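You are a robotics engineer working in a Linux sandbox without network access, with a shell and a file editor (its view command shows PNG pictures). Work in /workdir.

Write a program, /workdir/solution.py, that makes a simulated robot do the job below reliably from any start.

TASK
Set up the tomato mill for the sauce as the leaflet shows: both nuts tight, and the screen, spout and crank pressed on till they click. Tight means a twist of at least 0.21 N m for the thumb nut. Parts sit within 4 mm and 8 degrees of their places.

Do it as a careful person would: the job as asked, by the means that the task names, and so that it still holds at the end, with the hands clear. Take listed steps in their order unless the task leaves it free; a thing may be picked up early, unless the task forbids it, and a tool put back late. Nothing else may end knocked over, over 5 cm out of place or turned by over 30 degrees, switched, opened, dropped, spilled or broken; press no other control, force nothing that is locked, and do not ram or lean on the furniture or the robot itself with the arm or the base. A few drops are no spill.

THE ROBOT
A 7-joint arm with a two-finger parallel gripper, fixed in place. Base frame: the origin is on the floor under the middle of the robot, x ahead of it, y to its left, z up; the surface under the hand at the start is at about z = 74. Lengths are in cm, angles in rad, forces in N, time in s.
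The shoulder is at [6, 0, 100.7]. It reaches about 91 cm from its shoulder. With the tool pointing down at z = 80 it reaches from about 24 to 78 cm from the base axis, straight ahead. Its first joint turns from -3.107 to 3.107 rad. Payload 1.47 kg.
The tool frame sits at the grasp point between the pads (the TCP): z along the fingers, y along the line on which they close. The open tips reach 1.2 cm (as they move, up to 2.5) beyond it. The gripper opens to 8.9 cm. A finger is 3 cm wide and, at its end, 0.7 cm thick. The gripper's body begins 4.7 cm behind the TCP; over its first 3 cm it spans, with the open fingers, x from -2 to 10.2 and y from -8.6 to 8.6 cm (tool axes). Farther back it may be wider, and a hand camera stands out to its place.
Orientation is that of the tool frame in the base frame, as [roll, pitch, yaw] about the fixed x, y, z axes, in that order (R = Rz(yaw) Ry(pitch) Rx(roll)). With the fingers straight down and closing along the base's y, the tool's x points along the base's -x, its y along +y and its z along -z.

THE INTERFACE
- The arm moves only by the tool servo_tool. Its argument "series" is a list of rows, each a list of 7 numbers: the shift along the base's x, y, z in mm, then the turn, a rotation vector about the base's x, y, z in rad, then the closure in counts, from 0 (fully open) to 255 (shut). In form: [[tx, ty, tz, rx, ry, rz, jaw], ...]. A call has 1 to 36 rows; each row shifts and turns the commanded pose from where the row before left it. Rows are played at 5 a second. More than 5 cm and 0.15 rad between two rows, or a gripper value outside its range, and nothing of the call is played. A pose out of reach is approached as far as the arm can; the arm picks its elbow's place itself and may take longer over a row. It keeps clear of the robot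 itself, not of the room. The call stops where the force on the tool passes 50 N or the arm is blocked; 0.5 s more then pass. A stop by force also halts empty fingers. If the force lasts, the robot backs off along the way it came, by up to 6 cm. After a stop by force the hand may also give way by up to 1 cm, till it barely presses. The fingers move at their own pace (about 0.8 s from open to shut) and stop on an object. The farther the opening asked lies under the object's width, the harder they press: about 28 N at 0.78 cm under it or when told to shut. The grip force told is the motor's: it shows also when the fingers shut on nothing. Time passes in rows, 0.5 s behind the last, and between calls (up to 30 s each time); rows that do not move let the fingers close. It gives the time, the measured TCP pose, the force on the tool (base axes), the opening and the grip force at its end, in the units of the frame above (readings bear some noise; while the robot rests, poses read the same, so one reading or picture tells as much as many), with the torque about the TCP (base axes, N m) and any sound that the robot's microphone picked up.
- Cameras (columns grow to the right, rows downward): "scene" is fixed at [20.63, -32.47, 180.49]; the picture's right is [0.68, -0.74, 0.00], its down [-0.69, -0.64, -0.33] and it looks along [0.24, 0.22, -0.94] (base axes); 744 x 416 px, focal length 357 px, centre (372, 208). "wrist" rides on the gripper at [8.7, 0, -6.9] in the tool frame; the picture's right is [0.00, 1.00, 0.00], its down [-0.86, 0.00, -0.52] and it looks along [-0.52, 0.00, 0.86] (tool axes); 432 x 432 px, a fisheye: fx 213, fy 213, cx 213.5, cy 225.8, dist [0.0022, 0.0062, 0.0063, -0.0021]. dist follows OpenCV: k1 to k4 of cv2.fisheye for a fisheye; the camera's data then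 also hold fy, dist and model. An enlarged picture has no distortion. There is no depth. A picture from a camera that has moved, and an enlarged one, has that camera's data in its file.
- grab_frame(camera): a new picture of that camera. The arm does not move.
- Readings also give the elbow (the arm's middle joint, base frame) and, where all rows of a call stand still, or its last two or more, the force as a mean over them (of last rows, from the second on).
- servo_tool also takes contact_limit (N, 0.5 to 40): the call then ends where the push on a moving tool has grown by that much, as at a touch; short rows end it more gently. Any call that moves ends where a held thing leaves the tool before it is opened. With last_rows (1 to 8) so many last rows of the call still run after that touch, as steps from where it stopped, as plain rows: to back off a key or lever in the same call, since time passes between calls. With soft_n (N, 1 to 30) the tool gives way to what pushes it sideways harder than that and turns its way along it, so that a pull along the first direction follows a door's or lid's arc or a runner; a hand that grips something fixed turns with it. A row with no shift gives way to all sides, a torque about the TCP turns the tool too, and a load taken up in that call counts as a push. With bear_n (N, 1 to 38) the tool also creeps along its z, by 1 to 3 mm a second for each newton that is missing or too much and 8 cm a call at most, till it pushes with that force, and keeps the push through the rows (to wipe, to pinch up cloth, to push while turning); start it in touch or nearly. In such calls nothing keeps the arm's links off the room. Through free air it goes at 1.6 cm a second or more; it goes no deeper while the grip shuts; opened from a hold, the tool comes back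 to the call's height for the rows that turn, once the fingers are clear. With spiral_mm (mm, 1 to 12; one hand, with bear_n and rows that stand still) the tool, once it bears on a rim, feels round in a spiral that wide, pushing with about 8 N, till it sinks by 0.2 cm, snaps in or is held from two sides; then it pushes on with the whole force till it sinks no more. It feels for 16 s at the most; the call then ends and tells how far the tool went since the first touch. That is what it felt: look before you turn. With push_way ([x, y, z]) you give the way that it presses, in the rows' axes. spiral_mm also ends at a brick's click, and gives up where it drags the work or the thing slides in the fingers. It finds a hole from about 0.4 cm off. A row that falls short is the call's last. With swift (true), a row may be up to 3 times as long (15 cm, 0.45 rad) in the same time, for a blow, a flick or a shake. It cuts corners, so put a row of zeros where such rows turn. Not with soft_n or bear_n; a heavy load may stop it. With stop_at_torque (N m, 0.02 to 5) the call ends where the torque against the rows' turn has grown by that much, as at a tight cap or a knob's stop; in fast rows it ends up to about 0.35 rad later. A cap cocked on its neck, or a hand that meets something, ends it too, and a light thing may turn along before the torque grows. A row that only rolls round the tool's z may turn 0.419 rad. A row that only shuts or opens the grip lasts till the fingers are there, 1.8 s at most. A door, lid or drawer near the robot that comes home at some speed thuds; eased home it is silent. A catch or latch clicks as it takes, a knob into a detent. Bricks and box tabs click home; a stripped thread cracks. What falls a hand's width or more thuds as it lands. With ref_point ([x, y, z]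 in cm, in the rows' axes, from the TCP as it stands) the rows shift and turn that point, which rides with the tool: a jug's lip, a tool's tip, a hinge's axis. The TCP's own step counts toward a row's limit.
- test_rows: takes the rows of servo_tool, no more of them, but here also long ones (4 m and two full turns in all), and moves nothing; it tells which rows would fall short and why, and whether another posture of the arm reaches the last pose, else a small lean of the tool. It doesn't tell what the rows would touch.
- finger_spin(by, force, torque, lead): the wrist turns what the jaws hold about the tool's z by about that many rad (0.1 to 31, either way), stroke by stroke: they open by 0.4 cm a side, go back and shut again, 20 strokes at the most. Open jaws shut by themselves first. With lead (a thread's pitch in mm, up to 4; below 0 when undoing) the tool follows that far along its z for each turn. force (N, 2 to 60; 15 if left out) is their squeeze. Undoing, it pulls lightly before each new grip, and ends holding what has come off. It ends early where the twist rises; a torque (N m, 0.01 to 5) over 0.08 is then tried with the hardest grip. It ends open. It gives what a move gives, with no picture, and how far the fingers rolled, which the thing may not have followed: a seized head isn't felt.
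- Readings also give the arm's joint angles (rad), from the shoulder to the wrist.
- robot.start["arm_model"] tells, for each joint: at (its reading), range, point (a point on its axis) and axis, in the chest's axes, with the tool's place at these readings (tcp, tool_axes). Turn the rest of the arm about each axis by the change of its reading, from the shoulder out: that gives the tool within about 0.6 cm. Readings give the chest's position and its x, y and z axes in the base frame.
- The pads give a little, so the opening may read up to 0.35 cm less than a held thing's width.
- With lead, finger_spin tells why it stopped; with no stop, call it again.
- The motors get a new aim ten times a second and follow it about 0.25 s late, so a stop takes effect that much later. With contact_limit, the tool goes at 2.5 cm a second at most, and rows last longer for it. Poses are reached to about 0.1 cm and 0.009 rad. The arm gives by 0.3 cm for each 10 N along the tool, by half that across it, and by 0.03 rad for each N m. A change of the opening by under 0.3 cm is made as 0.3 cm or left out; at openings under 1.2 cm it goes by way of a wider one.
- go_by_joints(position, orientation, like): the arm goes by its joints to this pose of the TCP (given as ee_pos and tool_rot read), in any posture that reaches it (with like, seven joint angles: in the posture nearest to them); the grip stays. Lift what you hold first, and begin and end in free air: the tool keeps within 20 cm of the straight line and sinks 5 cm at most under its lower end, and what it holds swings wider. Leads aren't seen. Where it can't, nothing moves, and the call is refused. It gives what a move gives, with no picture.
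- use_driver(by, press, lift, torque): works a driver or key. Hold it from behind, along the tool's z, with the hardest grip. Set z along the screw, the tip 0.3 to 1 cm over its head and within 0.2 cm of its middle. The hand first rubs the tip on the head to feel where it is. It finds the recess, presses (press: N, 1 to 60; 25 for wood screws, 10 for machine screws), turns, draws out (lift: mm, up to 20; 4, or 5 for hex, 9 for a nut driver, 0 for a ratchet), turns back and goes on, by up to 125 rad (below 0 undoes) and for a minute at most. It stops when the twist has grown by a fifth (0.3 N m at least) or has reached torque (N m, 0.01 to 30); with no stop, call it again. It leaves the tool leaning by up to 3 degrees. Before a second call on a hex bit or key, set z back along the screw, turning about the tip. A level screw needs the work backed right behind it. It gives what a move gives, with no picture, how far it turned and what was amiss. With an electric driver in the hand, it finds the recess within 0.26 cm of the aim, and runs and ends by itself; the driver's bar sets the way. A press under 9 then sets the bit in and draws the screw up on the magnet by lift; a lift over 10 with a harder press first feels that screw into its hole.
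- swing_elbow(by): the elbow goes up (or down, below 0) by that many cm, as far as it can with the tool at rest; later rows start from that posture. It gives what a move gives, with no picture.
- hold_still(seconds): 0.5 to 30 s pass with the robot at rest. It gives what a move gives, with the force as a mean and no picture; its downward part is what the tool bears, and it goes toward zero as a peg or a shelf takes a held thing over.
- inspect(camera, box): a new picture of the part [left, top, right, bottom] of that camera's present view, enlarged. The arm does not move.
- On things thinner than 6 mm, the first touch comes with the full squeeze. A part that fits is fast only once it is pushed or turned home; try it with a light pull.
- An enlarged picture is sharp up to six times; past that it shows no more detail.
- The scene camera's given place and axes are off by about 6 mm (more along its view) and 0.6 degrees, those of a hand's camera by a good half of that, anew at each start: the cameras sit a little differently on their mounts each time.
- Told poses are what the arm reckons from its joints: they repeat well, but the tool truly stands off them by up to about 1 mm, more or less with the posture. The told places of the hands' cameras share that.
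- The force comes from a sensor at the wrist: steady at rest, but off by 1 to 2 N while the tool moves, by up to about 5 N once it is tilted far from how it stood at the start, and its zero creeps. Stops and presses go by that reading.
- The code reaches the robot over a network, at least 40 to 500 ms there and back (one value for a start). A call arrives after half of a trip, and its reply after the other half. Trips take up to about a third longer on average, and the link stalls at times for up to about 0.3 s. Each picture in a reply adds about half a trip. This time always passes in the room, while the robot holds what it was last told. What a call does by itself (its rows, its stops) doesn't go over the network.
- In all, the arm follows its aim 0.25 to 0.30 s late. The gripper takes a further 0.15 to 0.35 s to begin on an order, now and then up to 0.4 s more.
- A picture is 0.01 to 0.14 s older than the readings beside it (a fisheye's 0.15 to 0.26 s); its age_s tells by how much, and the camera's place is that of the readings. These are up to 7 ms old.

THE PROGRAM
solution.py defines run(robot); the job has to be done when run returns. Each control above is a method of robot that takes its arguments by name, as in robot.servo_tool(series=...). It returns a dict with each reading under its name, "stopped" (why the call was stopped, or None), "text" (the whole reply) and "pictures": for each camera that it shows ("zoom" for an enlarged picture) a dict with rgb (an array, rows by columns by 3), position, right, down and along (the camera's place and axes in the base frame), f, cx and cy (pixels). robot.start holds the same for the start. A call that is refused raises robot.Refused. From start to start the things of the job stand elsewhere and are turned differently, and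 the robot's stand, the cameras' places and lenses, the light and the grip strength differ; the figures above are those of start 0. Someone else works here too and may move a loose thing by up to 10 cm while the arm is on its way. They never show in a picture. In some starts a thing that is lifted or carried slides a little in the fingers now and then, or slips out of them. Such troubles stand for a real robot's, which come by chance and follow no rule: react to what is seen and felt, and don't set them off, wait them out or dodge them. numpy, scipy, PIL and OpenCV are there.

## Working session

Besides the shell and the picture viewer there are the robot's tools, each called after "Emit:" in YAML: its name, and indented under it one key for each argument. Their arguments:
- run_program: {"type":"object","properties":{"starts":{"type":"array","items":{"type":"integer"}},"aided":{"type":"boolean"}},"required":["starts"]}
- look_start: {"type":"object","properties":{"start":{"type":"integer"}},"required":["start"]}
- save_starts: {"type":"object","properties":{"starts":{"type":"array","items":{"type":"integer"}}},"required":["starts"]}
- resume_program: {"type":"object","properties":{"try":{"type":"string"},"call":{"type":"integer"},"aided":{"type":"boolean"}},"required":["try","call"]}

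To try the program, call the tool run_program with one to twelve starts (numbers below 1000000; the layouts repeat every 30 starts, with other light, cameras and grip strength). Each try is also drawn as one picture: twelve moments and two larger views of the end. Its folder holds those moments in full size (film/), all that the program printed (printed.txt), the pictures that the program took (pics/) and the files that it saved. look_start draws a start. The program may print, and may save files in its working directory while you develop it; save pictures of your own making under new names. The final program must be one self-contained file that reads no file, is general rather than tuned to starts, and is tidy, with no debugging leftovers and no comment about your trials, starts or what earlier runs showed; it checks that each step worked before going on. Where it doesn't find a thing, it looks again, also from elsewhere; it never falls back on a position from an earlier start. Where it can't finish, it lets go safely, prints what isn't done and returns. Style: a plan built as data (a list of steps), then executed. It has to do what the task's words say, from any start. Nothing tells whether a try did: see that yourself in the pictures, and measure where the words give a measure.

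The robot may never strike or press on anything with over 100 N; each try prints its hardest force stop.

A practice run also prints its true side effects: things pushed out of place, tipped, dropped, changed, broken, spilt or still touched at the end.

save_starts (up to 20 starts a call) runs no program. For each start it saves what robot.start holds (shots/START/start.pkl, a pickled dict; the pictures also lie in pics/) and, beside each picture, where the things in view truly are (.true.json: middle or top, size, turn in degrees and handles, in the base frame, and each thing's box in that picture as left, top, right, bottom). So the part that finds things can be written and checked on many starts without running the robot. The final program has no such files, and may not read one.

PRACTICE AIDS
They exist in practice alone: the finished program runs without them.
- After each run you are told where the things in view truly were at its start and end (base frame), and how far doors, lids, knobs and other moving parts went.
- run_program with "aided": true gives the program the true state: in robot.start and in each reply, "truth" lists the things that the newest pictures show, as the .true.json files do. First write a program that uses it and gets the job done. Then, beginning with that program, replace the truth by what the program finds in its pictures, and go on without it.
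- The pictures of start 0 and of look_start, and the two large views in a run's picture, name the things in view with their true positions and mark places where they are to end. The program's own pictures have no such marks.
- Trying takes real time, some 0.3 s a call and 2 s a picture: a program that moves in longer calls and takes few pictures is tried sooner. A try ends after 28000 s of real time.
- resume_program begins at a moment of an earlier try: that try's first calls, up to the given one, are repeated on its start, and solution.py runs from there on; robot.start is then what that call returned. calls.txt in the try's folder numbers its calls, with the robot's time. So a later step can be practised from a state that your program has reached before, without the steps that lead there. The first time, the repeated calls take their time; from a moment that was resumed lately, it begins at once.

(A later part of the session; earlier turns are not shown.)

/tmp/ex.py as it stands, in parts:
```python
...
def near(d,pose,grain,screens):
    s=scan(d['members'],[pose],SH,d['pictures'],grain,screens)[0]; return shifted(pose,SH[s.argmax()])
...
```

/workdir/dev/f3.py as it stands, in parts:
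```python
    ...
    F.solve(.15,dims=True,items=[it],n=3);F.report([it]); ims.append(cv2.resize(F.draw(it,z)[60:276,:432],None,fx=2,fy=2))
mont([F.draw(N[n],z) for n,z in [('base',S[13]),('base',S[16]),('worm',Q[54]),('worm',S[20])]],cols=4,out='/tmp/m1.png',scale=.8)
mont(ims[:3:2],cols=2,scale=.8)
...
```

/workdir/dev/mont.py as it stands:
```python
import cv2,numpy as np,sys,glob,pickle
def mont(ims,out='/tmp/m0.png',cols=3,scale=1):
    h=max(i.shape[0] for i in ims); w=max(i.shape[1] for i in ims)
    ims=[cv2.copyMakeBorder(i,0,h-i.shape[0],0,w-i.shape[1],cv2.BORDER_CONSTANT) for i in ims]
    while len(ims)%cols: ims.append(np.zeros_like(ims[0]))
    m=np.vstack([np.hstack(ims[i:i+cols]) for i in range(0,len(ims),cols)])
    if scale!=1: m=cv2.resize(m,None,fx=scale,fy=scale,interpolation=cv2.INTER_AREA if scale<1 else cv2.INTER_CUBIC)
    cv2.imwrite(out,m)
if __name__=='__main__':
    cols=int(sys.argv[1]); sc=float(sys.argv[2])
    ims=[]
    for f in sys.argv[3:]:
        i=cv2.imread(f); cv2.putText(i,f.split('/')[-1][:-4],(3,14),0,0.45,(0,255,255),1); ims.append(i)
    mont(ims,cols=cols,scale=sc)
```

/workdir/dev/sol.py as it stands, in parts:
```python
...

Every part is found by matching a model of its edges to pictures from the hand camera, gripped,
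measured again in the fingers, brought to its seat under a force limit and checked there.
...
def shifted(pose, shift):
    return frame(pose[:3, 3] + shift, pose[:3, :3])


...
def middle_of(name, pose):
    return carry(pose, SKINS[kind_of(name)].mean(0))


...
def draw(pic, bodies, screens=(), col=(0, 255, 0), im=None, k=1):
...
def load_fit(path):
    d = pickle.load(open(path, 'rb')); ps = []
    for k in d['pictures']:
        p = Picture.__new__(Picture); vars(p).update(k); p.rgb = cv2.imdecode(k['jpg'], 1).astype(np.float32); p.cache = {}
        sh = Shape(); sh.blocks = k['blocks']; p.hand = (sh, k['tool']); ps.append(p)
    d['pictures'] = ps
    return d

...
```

```bash
cd /workdir/dev; sed -e "s/^L=\[o for o in L if o\[2\]>0.55.*/L=[o for o in L if o[2]>0.55 and o[1]=='nut' and '036_' not in o[0]]/; s/<=4/<=12/" /tmp/ex.py > /tmp/ex2.py; export OMP_NUM_THREADS=1; python3 /tmp/ex2.py 0 > /tmp/e0 & python3 /tmp/ex2.py 1 > /tmp/e1; wait; cat /tmp/e0 /tmp/e1; ./lg ../runs/044_start48/log.txt | grep -B12 -A1 "TROUBLE" | sed -E 's/ T \[[^]]*\]//' | cut -c1-170; for s in 34 36 82; do ./lg ../runs/044_start$s/log.txt | grep -B7 -A6 spiral | sed -E 's/ T \[[^]]*\]//' | cut -c1-200 | grep -v hold_; echo; done
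```

```text
nut [30.  1.  4. 12. 10. 10.]
[ 8.1  18.06]
nut [25.  0.  4. 10. 10. 10.]
[ 6.98 15.96]
 fit93 crank share 0.61 [49.91 44.01 86.56] yaw -74.4 moved [-0.03 0.05 0.01] [-0.31 -0.26 -0.23] n14 first 0.60
 fit94 bowl+bush+cup+nut+housing+nut+screen+spout+worm share 0.66 [0.23 -0.25 0.02] yaw -0.0 moved [0.04 -0.03 0.02] [-0.16 -0.14 -0.03] 0.3s
 #450 servo t936 [0.03 -0.08 0.02] [47.78 44.89 84.23] F [0.6 0.1 -1.] w 0.71 
 #451 servo t940 [0.76 -2.79 0.01] CL5 [48.46 41.99 84.17] F [0.5 1. -1.3] w 0.71 
 fit95 crank share 0.62 [50.79 40.99 86.55] yaw -74.3 moved [-0.02 0.01 0.01] [0.04 -0.47 -0.51] n14 first 0.62
 #453 servo t942 [48.45 41.99 84.15] F [0.8 0.3 -0.7] w 1.73 
 #454 servo t943 [-3.35 -0.86 2.01] [45.12 41.16 86.19] F [0.9 0.7 -0.4] w 1.73 
 #455 servo t944 [-3.35 -0.86 2.01] [41.77 40.26 88.15] F [0.5 0. 0.4] w 1.73 
 #456 servo t946 [41.8 40.28 88.18] F [0.6 -0.3 0.2] w 8.88 
 fit96 bowl+bush+cup+nut+housing+nut+screen+spout+worm share 0.52 [-0.05 0.01 -0.01] yaw -0.1 moved [-0. -0. -0.03] [-0.05 -0.02 -0.11] 0.3s
 fit97 crank share 0.23 [50.75 40.99 86.45] yaw -74.6 moved [0.03 -0.04 -0.08] [-0.84 -0.1 0.17] n1 first 0.23
CHECK crank 0.235 [-0.01 -0.04 -0.08]
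TROUBLE the crank is not seen in its place
 #459 hold_ t948 [41.8 40.28 88.18] F [0.6 -0.1 0.2] w 8.88 
 #229 servo t562 [0. -0. -2.7] CL6 [30.7 45.34 89.29] F [-0.4 -0.1 0.3] w 2.73 
 fit49 nut share 0.75 [31.1 45.79 85.99] yaw 75.2 moved [-0. -0. 0.] [0.01 -0.01 0.] n1 first 0.75
 fit50 base+bowl+cup+nut+housing share 0.72 [-0.01 -0.11 0.05] yaw -0.1 moved [-0.02 -0.01 -0.02] [-0.04 0.03 -0.1] 0.3s
 #233 servo t566 [-0.02 -0. -0.01] [30.68 45.36 89.33] F [-0.4 0.1 0.2] w 2.73 
 #234 servo t568 [0. -0. -2.2] CL5 [30.7 45.38 88.2] F [-0.5 -0.3 0.2] w 2.73 stopped in row 9: TOUCH
 fit51 nut share 0.76 [31.12 45.81 84.86] yaw 75.1 moved [-0. -0. 0.] [0.02 0.04 0.] n1 first 0.76
 #236 servo t571 {'bear_n': 8, 'spiral_mm': 4} [30.7 45.32 87.58] F [0.1 0. 0.9] w 2.73 | the tool went since the first touch: [-0.02, -0.05, -0.62] | stopped in row 3: it sank and bears again, or is 
 #237 servo t572 [-0. 0. 0.03] [30.7 45.32 87.58] F [-0.2 0.3 0.7] w 2.73 
 #238 servo t574 [0. -0. -0.45] CL5 [30.7 45.32 87.58] F [0.1 0.4 1.2] w 2.73 stopped in row 3: TOUCH
 fit52 nut share 0.78 [31.11 45.73 84.25] yaw 75.2 moved [-0. -0. -0.01] [-0.04 0.27 0.] n1 first 0.78
 #240 servo t576 [30.7 45.32 87.58] F [-0.4 0. 0.5] w 3.73 
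 #241 servo t578 [-1.11 -1.1 3.68] [29.55 44.24 91.22] F [-0.4 0. 0.3] w 3.73 
 #242 servo t579 [-1.11 -1.1 3.68] [28.41 43.11 94.98] F [-0.4 -0.3 0.7] w 3.73 

 #221 servo t477 [-0. 0. -2.7] CL6 [40.73 -36.31 88.81] F [0.8 0.1 -0.7] w 2.55 
 fit48 nut share 0.82 [40.76 -36.29 86.] yaw -179.7 moved [-0.01 -0.01 0.01] [-0.04 0.05 0.] n1 first 0.82
 fit49 base+bowl+cup+nut+housing share 0.80 [-0.07 0.1 0.12] yaw -0.0 moved [0. 0. 0.01] [0.04 0.02 -0.03] 0.2s
 #225 servo t479 [-0. 0.01 0.02] [40.73 -36.3 88.84] F [1. 0. -0.7] w 2.55 
 #226 servo t481 [-0. 0. -2.19] CL5 [40.71 -36.27 87.79] F [0.5 0.3 -0.6] w 2.55 stopped in row 8: TOUCH
 fit50 nut share 0.81 [40.74 -36.25 84.94] yaw -179.7 moved [-0. -0. 0.] [-0.02 0.02 0.] n1 first 0.81
 #228 servo t484 {'bear_n': 8, 'spiral_mm': 4} [40.68 -36.2 87.15] F [0.8 -0.1 -0.1] w 2.55 | the tool went since the first touch: [-0.02, 0.07, -0.63] | stopped in row 3: it sank and bears again, or 
 #229 servo t485 [0. -0. 0.03] [40.68 -36.2 87.15] F [0.9 -0.2 -0.6] w 2.55 
 #230 servo t486 [-0. 0. -0.5] CL5 [40.68 -36.2 87.15] F [0.6 0. -0.1] w 2.55 stopped in row 3: TOUCH
 fit51 nut share 0.79 [40.7 -36.17 84.3] yaw -179.6 moved [-0.01 0. 0.] [0.04 0.11 0.] n1 first 0.79
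 #232 servo t487 [40.67 -36.2 87.14] F [0.5 -0.1 -0.8] w 3.59 
 #233 servo t489 [-0. -0.02 4.] [40.69 -36.18 91.16] F [0.2 -0.2 -0.6] w 3.59 
 #234 servo t490 [-0. -0.02 4.] [40.65 -36.18 95.11] F [0.4 -0.2 -0.9] w 3.59 

 #234 servo t520 [-0. 0. -2.7] CL6 [47.43 10.31 88.88] F [0.1 -0.1 -1.3] w 2.75 
 fit48 nut share 0.77 [47.4 10.29 86.09] yaw 120.5 moved [0.01 -0. -0.01] [0.01 0.04 -0.] n1 first 0.77
 fit49 base+bowl+cup+nut+housing share 0.77 [-0.08 -0.04 0.13] yaw 0.1 moved [0.02 -0. 0.02] [0.01 0.03 0.] 0.2s
 #238 servo t522 [0.03 0. 0.01] [47.43 10.31 88.9] F [0.1 0. -1.4] w 2.75 
 #239 servo t525 [-0. 0. -2.26] CL5 [47.42 10.32 87.76] F [-0.5 0.1 -1.3] w 2.75 stopped in row 9: TOUCH
 fit50 nut share 0.73 [47.37 10.3 84.94] yaw 120.5 moved [0. 0. -0.] [0. 0.01 -0.] n1 first 0.73
 #241 servo t527 {'bear_n': 8, 'spiral_mm': 4} [47.34 10.39 87.13] F [0.1 0.6 -1.2] w 2.75 | the tool went since the first touch: [-0.07, 0.04, -0.63] | stopped in row 3: it sank and bears again, or i
 #242 servo t528 [0. -0. 0.01] [47.34 10.39 87.13] F [0. 0.2 -1.1] w 2.75 
 #243 servo t529 [-0. 0. -0.49] CL5 [47.34 10.39 87.13] F [-0.2 0.1 -0.6] w 2.75 stopped in row 3: TOUCH
 fit51 nut share 0.74 [47.28 10.37 84.32] yaw 120.4 moved [0. -0. -0.01] [0.04 0.15 -0.] n1 first 0.74
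 #245 servo t531 [47.34 10.39 87.13] F [0.1 0.1 -1.2] w 3.73 
 #246 servo t533 [0.01 -0. 4.] [47.3 10.36 91.12] F [-0.2 0. -1.6] w 3.73 
 #247 servo t534 [0.01 -0. 4.] [47.29 10.35 95.06] F [0. -0.1 -1.1] w 3.73 
```

```bash
cd /workdir/dev; cat > /tmp/ex3.py <<'E'
s=open('/tmp/ex2.py').read(); exec(s[:s.index('rng=np')])
rng=np.random.default_rng(0); ims=[]
for o in M:
    d=load_fit(o[0]); k=o[1]; true=d['out']; mid=middle_of(k,true)
    g=shifted(true,[.7,-.5,0]); n=near(d,g,.2,()); m=F(d,n); m0=F(d,true)
    print(o[0][14:],o[2],len(d['members']),'now',round(m0.share,2),'scan off',(n-true)[:3,3],'fit',round(m.share,2),middle_of(k,m.pose)-mid,true[2])
    ims.append(np.hstack([draw(p,[(k,m.pose)],im=draw(p,[(k,m0.pose)]),col=(0,0,255)) for p in d['pictures']]))
while len(ims)%3: ims.append(ims[0]*0)
cv2.imwrite('/tmp/m1.png',cv2.resize(np.vstack([np.hstack(ims[i:i+3]) for i in range(0,len(ims),3)]),None,fx=.6,fy=.6,interpolation=cv2.INTER_AREA))
E
python3 /tmp/ex3.py; python3 mont.py 3 0.9 ../runs/044_start48/fits/09[5-8].jpg ../runs/044_start39/fits/$(./lg ../runs/044_start39/log.txt | grep -B1 -m1 "CHECK crank" | head -1 | sed -E 's/ fit([0-9]+) .*/\1/' | xargs printf %03d).jpg
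```

```text
038_start20/fits/038.pkl 0.69 1 now 0.55 scan off [ 0.1  0.1 -0.2] fit 0.54 [ 0.09 -0.05 -0.12] [-0.31 -0.12 -0.94 76.45]
038_start20/fits/041.pkl 0.66 1 now 0.71 scan off [0.1 0.1 0.6] fit 0.72 [ 0.12 -0.01  0.34] [ 0.02 -0.08 -1.   75.71]
038_start20/fits/042.pkl 0.65 1 now 0.51 scan off [ 0.1 -0.2 -0.6] fit 0.66 [ 0.03  0.01 -0.51] [-0.19 -0.24 -0.95 76.37]
038_start20/fits/046.pkl 0.73 1 now 0.55 scan off [ 0.1 -0.2 -0.6] fit 0.75 [ 0.02 -0.04 -0.69] [-0.25 -0.25 -0.94 76.68]
038_start20/fits/048.pkl 0.7 1 now 0.54 scan off [ 0.1 -0.2 -0.6] fit 0.53 [ 0.09 -0.14 -0.51] [-0.26 -0.27 -0.93 76.73]
038_start20/fits/051.pkl 0.59 1 now 0.4 scan off [-0.2 -0.2 -0.2] fit 0.37 [-0.06 -0.08 -0.26] [-0.81  0.02 -0.58 75.78]
038_start20/fits/056.pkl 0.67 1 now 0.4 scan off [-0.2 -0.2 -0.2] fit 0.39 [-0.09 -0.09 -0.39] [-0.74  0.02 -0.67 76.02]
039_start20/fits/001.pkl 0.71 1 now 0.7 scan off [0.1 0.1 0.2] fit 0.7 [-0.  0. -0.] [-0.   -0.01 -1.   75.97]
039_start20/fits/008.pkl 0.71 1 now 0.7 scan off [0.1 0.1 0.2] fit 0.7 [-0.01 -0.   -0.01] [-0.01 -0.01 -1.   76.02]
040_start20/fits/001.pkl 0.77 1 now 0.75 scan off [0.1 0.1 0.2] fit 0.75 [-0. -0. -0.] [-0.   -0.01 -1.   75.97]
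042_start58/fits/050.pkl 0.72 1 now 0.71 scan off [0.1 0.1 0.2] fit 0.71 [-0.   -0.   -0.01] [ 0.01 -0.01  1.   73.93]
```

View /tmp/m1.png

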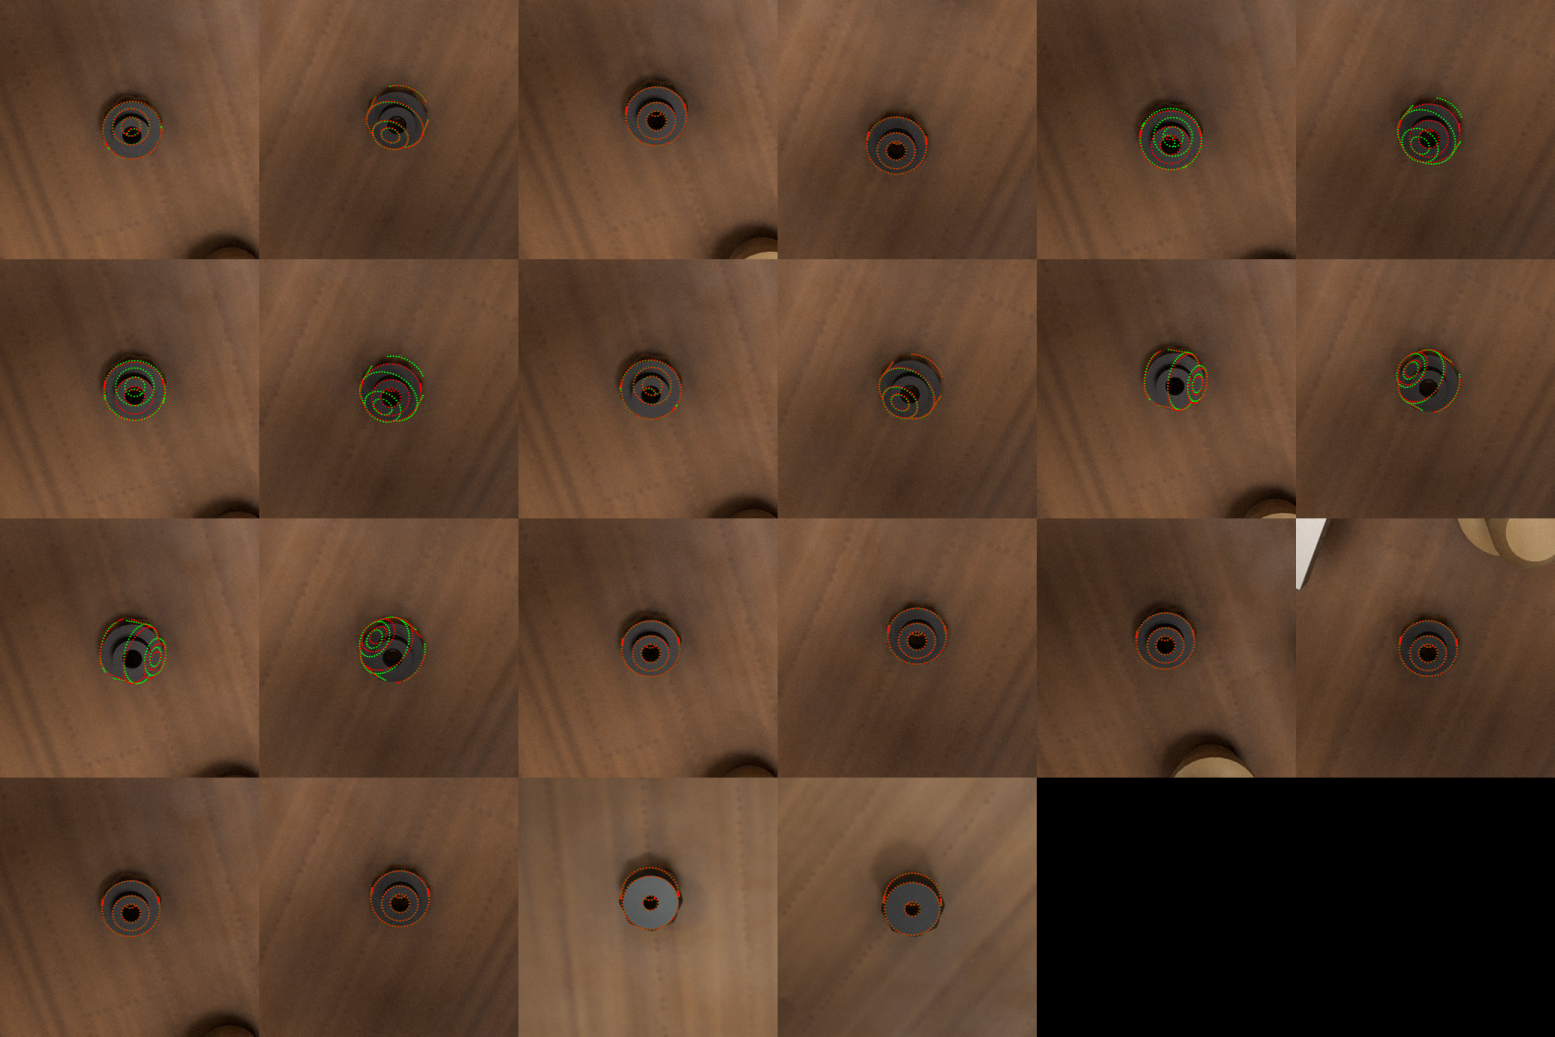

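View /tmp/m0.png

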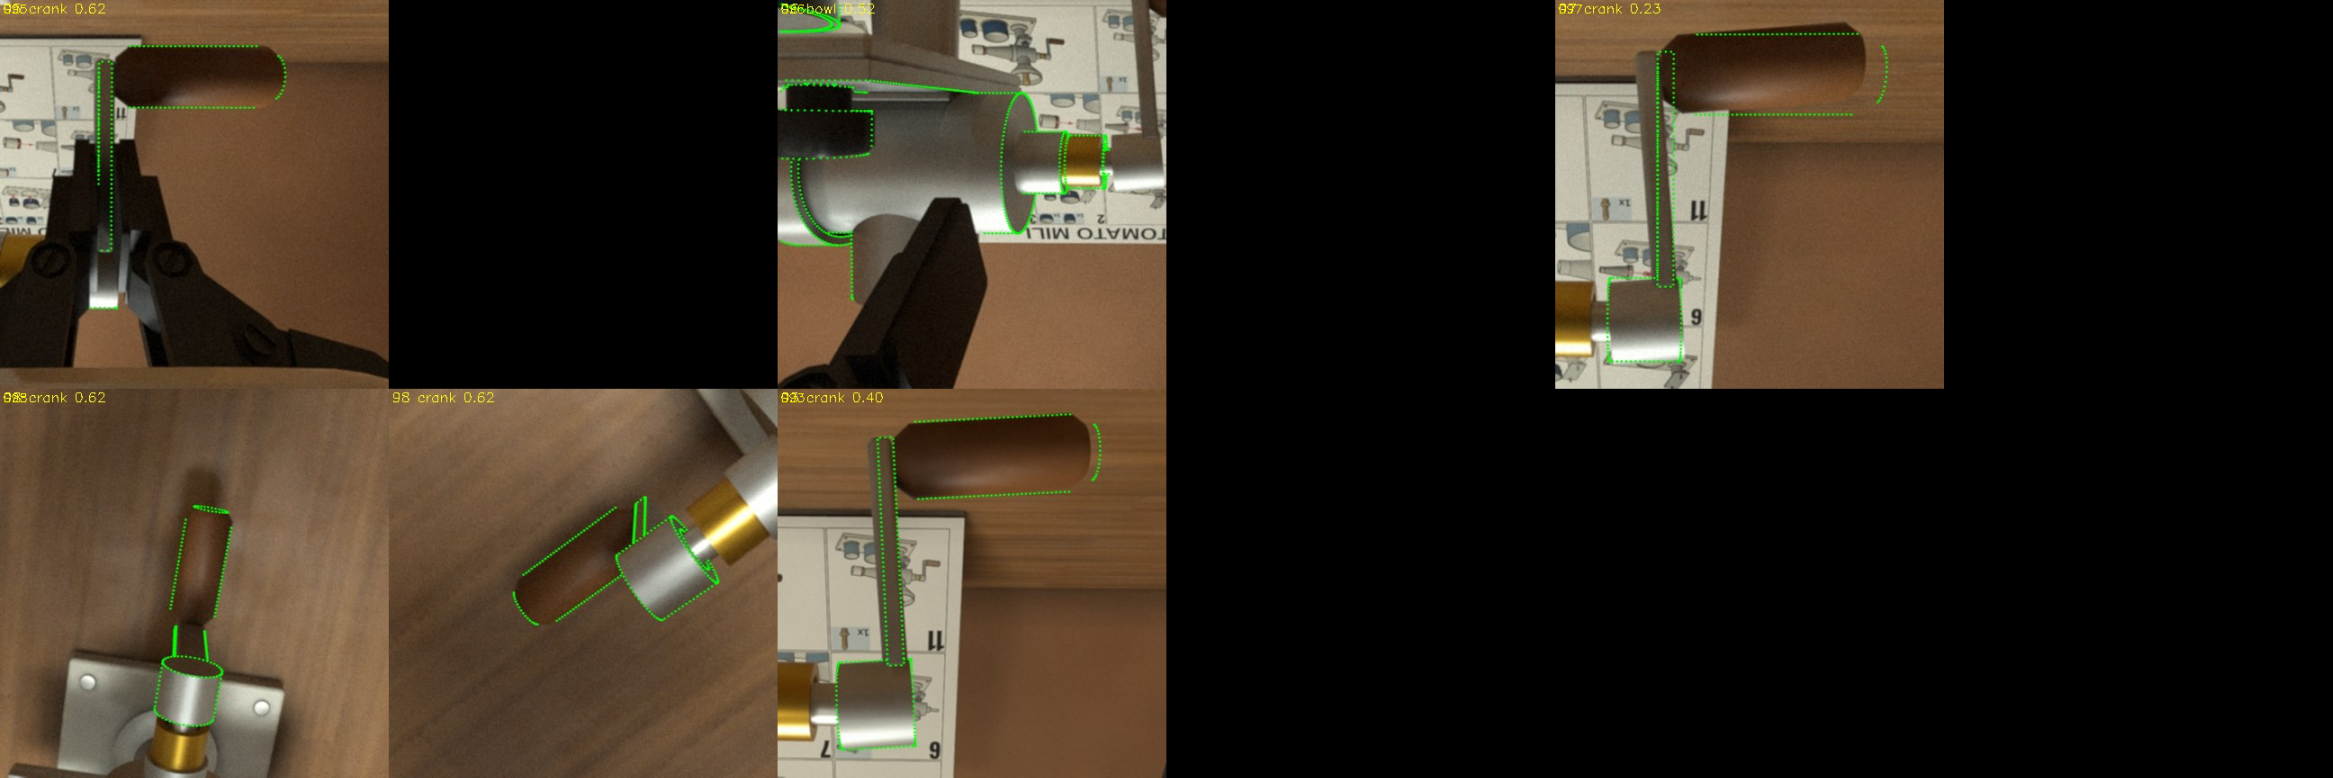

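```bash
cd /workdir/dev; ls; wc -l src/*; cat src/6_survey.py
```

```text
F1.pkl
F2.pkl
F3.pkl
build.py
c1.py
c2.py
c3.py
c4.py
c5.py
c6.py
c7.py
c8.py
c9.py
col.py
dry.py
dry2.py
dryall
e1.py
e2.py
e3.py
f1.py
f2.py
f3.py
f4.py
fitd.py
geom.py
heldstat.py
layouts.pkl
layouts.py
lg
lib0.py
mk
models.py
mont.py
resid.py
shares.py
show.py
sol.py
src
src_033
src_036
src_042
story
sumry
t1.py
t2.py
t3.py
t4.py
t5.py
t6.py
t7.py
t8.py
t9.py
tri.py
x1.py
x2.py
x3.py
x4.py
x5.py
    19 src/0_head.py
   200 src/1_geom.py
   139 src/2_models.py
   334 src/3_see.py
   175 src/4_arm.py
   147 src/5_bench.py
   135 src/6_survey.py
   101 src/7_grip.py
   673 src/8_work.py
   131 src/9_dbg.py
  2054 total
# ---------------------------------------------------------------- finding the things

LEVEL, ANYHOW = (1, 1, 0.05, 0, 0, 0.1), (1, 1, 0.5, 0.08, 0.08, 0.15)


def calibrate(bench, pose):
    """Fits the base and the camera's mounting together to pictures from all round."""
    pictures = []
    for side, x, distance, tilt in ((-2.6, 0, 22, 0), (-1.6, 20, 32, 0.45), (-0.9, -2, 30, -0.1), (0, 0, 22, 0), (0.7, 18, 28, 0),
                                    (1.5, -2, 32, 0.45), (2.5, 0, 22, 0)):
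        point = carry(pose, (x, 0, 3))
        if bench.visit(bench.vantage(point, distance + more, bench.azimuth(point) + side, tilt) for more in (0, 4, -4)):
            pictures.append(bench.camera.zoom(carry(pose, SKINS["base"])))
    match = fit(bench.group("base"), pose, pictures, (1, 1, 0.02, 0.001, 0.001, 0.05), reaches=np.geomspace(1.2, 0.08, 10),
                camera_slack=(0.4, 0.4, 0.6, 0.008, 0.008, 0.008))
    if len(pictures) < 5 or match.share < 0.5:
        return False
    bench.camera.mount = bench.camera.mount @ match.fix
    bench.poses.update(base=match.pose, leaflet=match.pose @ LEAFLET)
    return True


def find_base(bench):
    shoulder = bench.arm.chain.shoulder

    def in_reach(places):
        return abs(np.linalg.norm(places[..., :2] - shoulder[:2], axis=-1) - 55) < 25

    for azimuth in (None, 0.3, -0.5, 1.1, -1.3, 1.9):
        if azimuth is not None:
            point = np.r_[shoulder[:2], TABLE] + 42 * turn(EZ * azimuth) @ EX
            bench.visit([bench.vantage(point, 48, azimuth, 0.54)])
        for score, pose in seek(LOOKS["base"][0], bench.group("base"), shoulder, 90, in_reach, [bench.camera.wide()], most=2):
            middle = carry(pose, (9, 0, 3))
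            views = (bench.vantage(middle, 42, bench.azimuth(middle) + side, 0.3) for side in (-1.5, 1.5, 0))
            if score < 0.15 or not bench.visit(views):
                continue
            match = fit(bench.group("base"), pose, [bench.camera.zoom(carry(pose, SKINS["base"]), 3.0)],
                        (2, 2, 0.3, 0.005, 0.005, 0.1), reaches=(2.0, 1.5, 1.0, 0.7, 0.5, 0.3, 0.2))
            if match.share > 0.45:
                bench.poses.update(base=match.pose, leaflet=match.pose @ LEAFLET)
                if calibrate(bench, upright(*match.pose[:2, 3], TABLE, heading(match.pose))):
                    return
    raise Hopeless("the mill's base was not found")


def free_ground(bench, level):
    """Tells which places lie on the work area and are not taken by a known thing that reaches over the level."""
    cloud = bench.cloud()
    taken = cKDTree(cloud[cloud[:, 2] > level, :2])

    def allowed(places):
        free = bench.in_area(places)
        free[free] = taken.query(places[free][:, :2], distance_upper_bound=1.0)[0] > 0.9
        return free
    return allowed


def overview(bench, points, sides, distance=44):
    """Wide pictures straight down on the points."""
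    return [bench.camera.wide() for point in points
            if bench.visit(bench.vantage(point, distance, bench.azimuth(point) + side, 0.5) for side in sides)]


def middle_of(name, pose):
    return carry(pose, SKINS[kind_of(name)].mean(0))


def confirm(bench, name, leads):
    """Takes a close look at places where the thing may be, each with a list of poses, till it is seen beyond doubt.
    Records the best match, if that is good enough. A thing that has moved is looked at from two sides."""
    members, moved, best = bench.group(name), name in bench.moved, Match(None, 0.5, None)
    for guesses in leads:
        points = np.vstack([carry(pose @ place, SKINS[kind][::3]) for pose in guesses for kind, place in members])
        middle, pictures = points.mean(0), []
        for side in (1.2, -1.2, 0):
            views = (bench.vantage(middle, distance, bench.azimuth(middle) + side, tilt)
                     for distance, tilt in product((32, 38), (0.25, 0.55)))
            if len(pictures) <= moved and bench.visit(views):
                pictures.append(bench.camera.zoom(points, 2.0))
        best = max(best, bench.match(name, guesses, pictures, ANYHOW if moved else LEVEL, (0.9, 0.6, 0.4, 0.25, 0.15)), key=share_of)
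        if best.share > 0.6:
            break
    if best.pose is not None:
        bench.poses.update({name: best.pose, **{part: best.pose @ place for part, place in members[1:]}})
    return best.pose is not None


def search(bench, name, centre, radius, pictures):
    """Follows up the places where the pictures may show the thing; tells whether it was found.
    One that has moved may have toppled, or have landed on something low."""
    moved, leads = name in bench.moved, []
    allowed = free_ground(bench, TABLE + 1.8 if moved else 0)
    scored = [item for look in LOOKS[kind_of(name)][:None if moved else 1]
              for item in seek(look, bench.group(name), centre, radius, allowed, pictures)]
    poses = [pose for score, pose in sorted(scored, key=lambda item: -item[0]) if score > 0.12]
    while poses:
        near = [apart(middle_of(name, pose), middle_of(name, poses[0])) < 3 for pose in poses]
        guesses = list(compress(poses, near)) + [spun(poses[0], np.pi)] * (name == "housing")
        leads.append([shifted(pose, rise * EZ) for rise in (0, 1.3, 2.6)[:None if moved else 1] for pose in guesses])
        poses = list(compress(poses, np.logical_not(near)))
    return confirm(bench, name, leads)


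def survey(bench, names):
    """Finds the named things anywhere on the work area, from other sides if need be."""
    base = bench.poses["base"]
    for sides, stations in (((0, 0.5, -0.5), ((-30, -8), (3, -8), (36, -8))),
                            ((1.6, -1.6), ((-36, 5), (-14, -14), (20, -14), (42, 0))),
                            ((-1.6, 1.6), ((-42, -10), (-22, 10), (3, -16), (8, 12), (36, 8)))):
        pictures = overview(bench, carry(base, [(x, y, 0) for x, y in stations]), sides)
        names = [name for name in names if not (pictures and search(bench, name, carry(base, (4, 0, 0)), 68, pictures))]
        if not names:
            return
    raise Hopeless("not found: " + ", ".join(names))


def look_again(bench, name, place=None, others=()):
    """Finds a thing that may have moved: where it was or in the other poses, then round the place, then anywhere."""
    holder, last = bench.holder_of(name), bench.poses.get(name)
    if holder:
        look_again(bench, holder)
        if last is None or apart(last[:3, 3], bench.poses[name][:3, 3]) > 0.6:
            return
    bench.moved.add(name)
    for member in (name, *(part for part, _ in bench.group(name)[1:])):
        bench.poses.pop(member, None)
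    if last is not None:
        place = middle_of(name, last) if place is None else place
        if confirm(bench, name, [poses for poses in (others, [last]) if any(apart(middle_of(name, pose), place) < 10 for pose in poses)]):
            return
        pictures = overview(bench, [np.r_[place[:2], TABLE]], (0, 0.8, -0.8), 36)
        if pictures and search(bench, name, place, 14, pictures):
            return
    survey(bench, [name])
```

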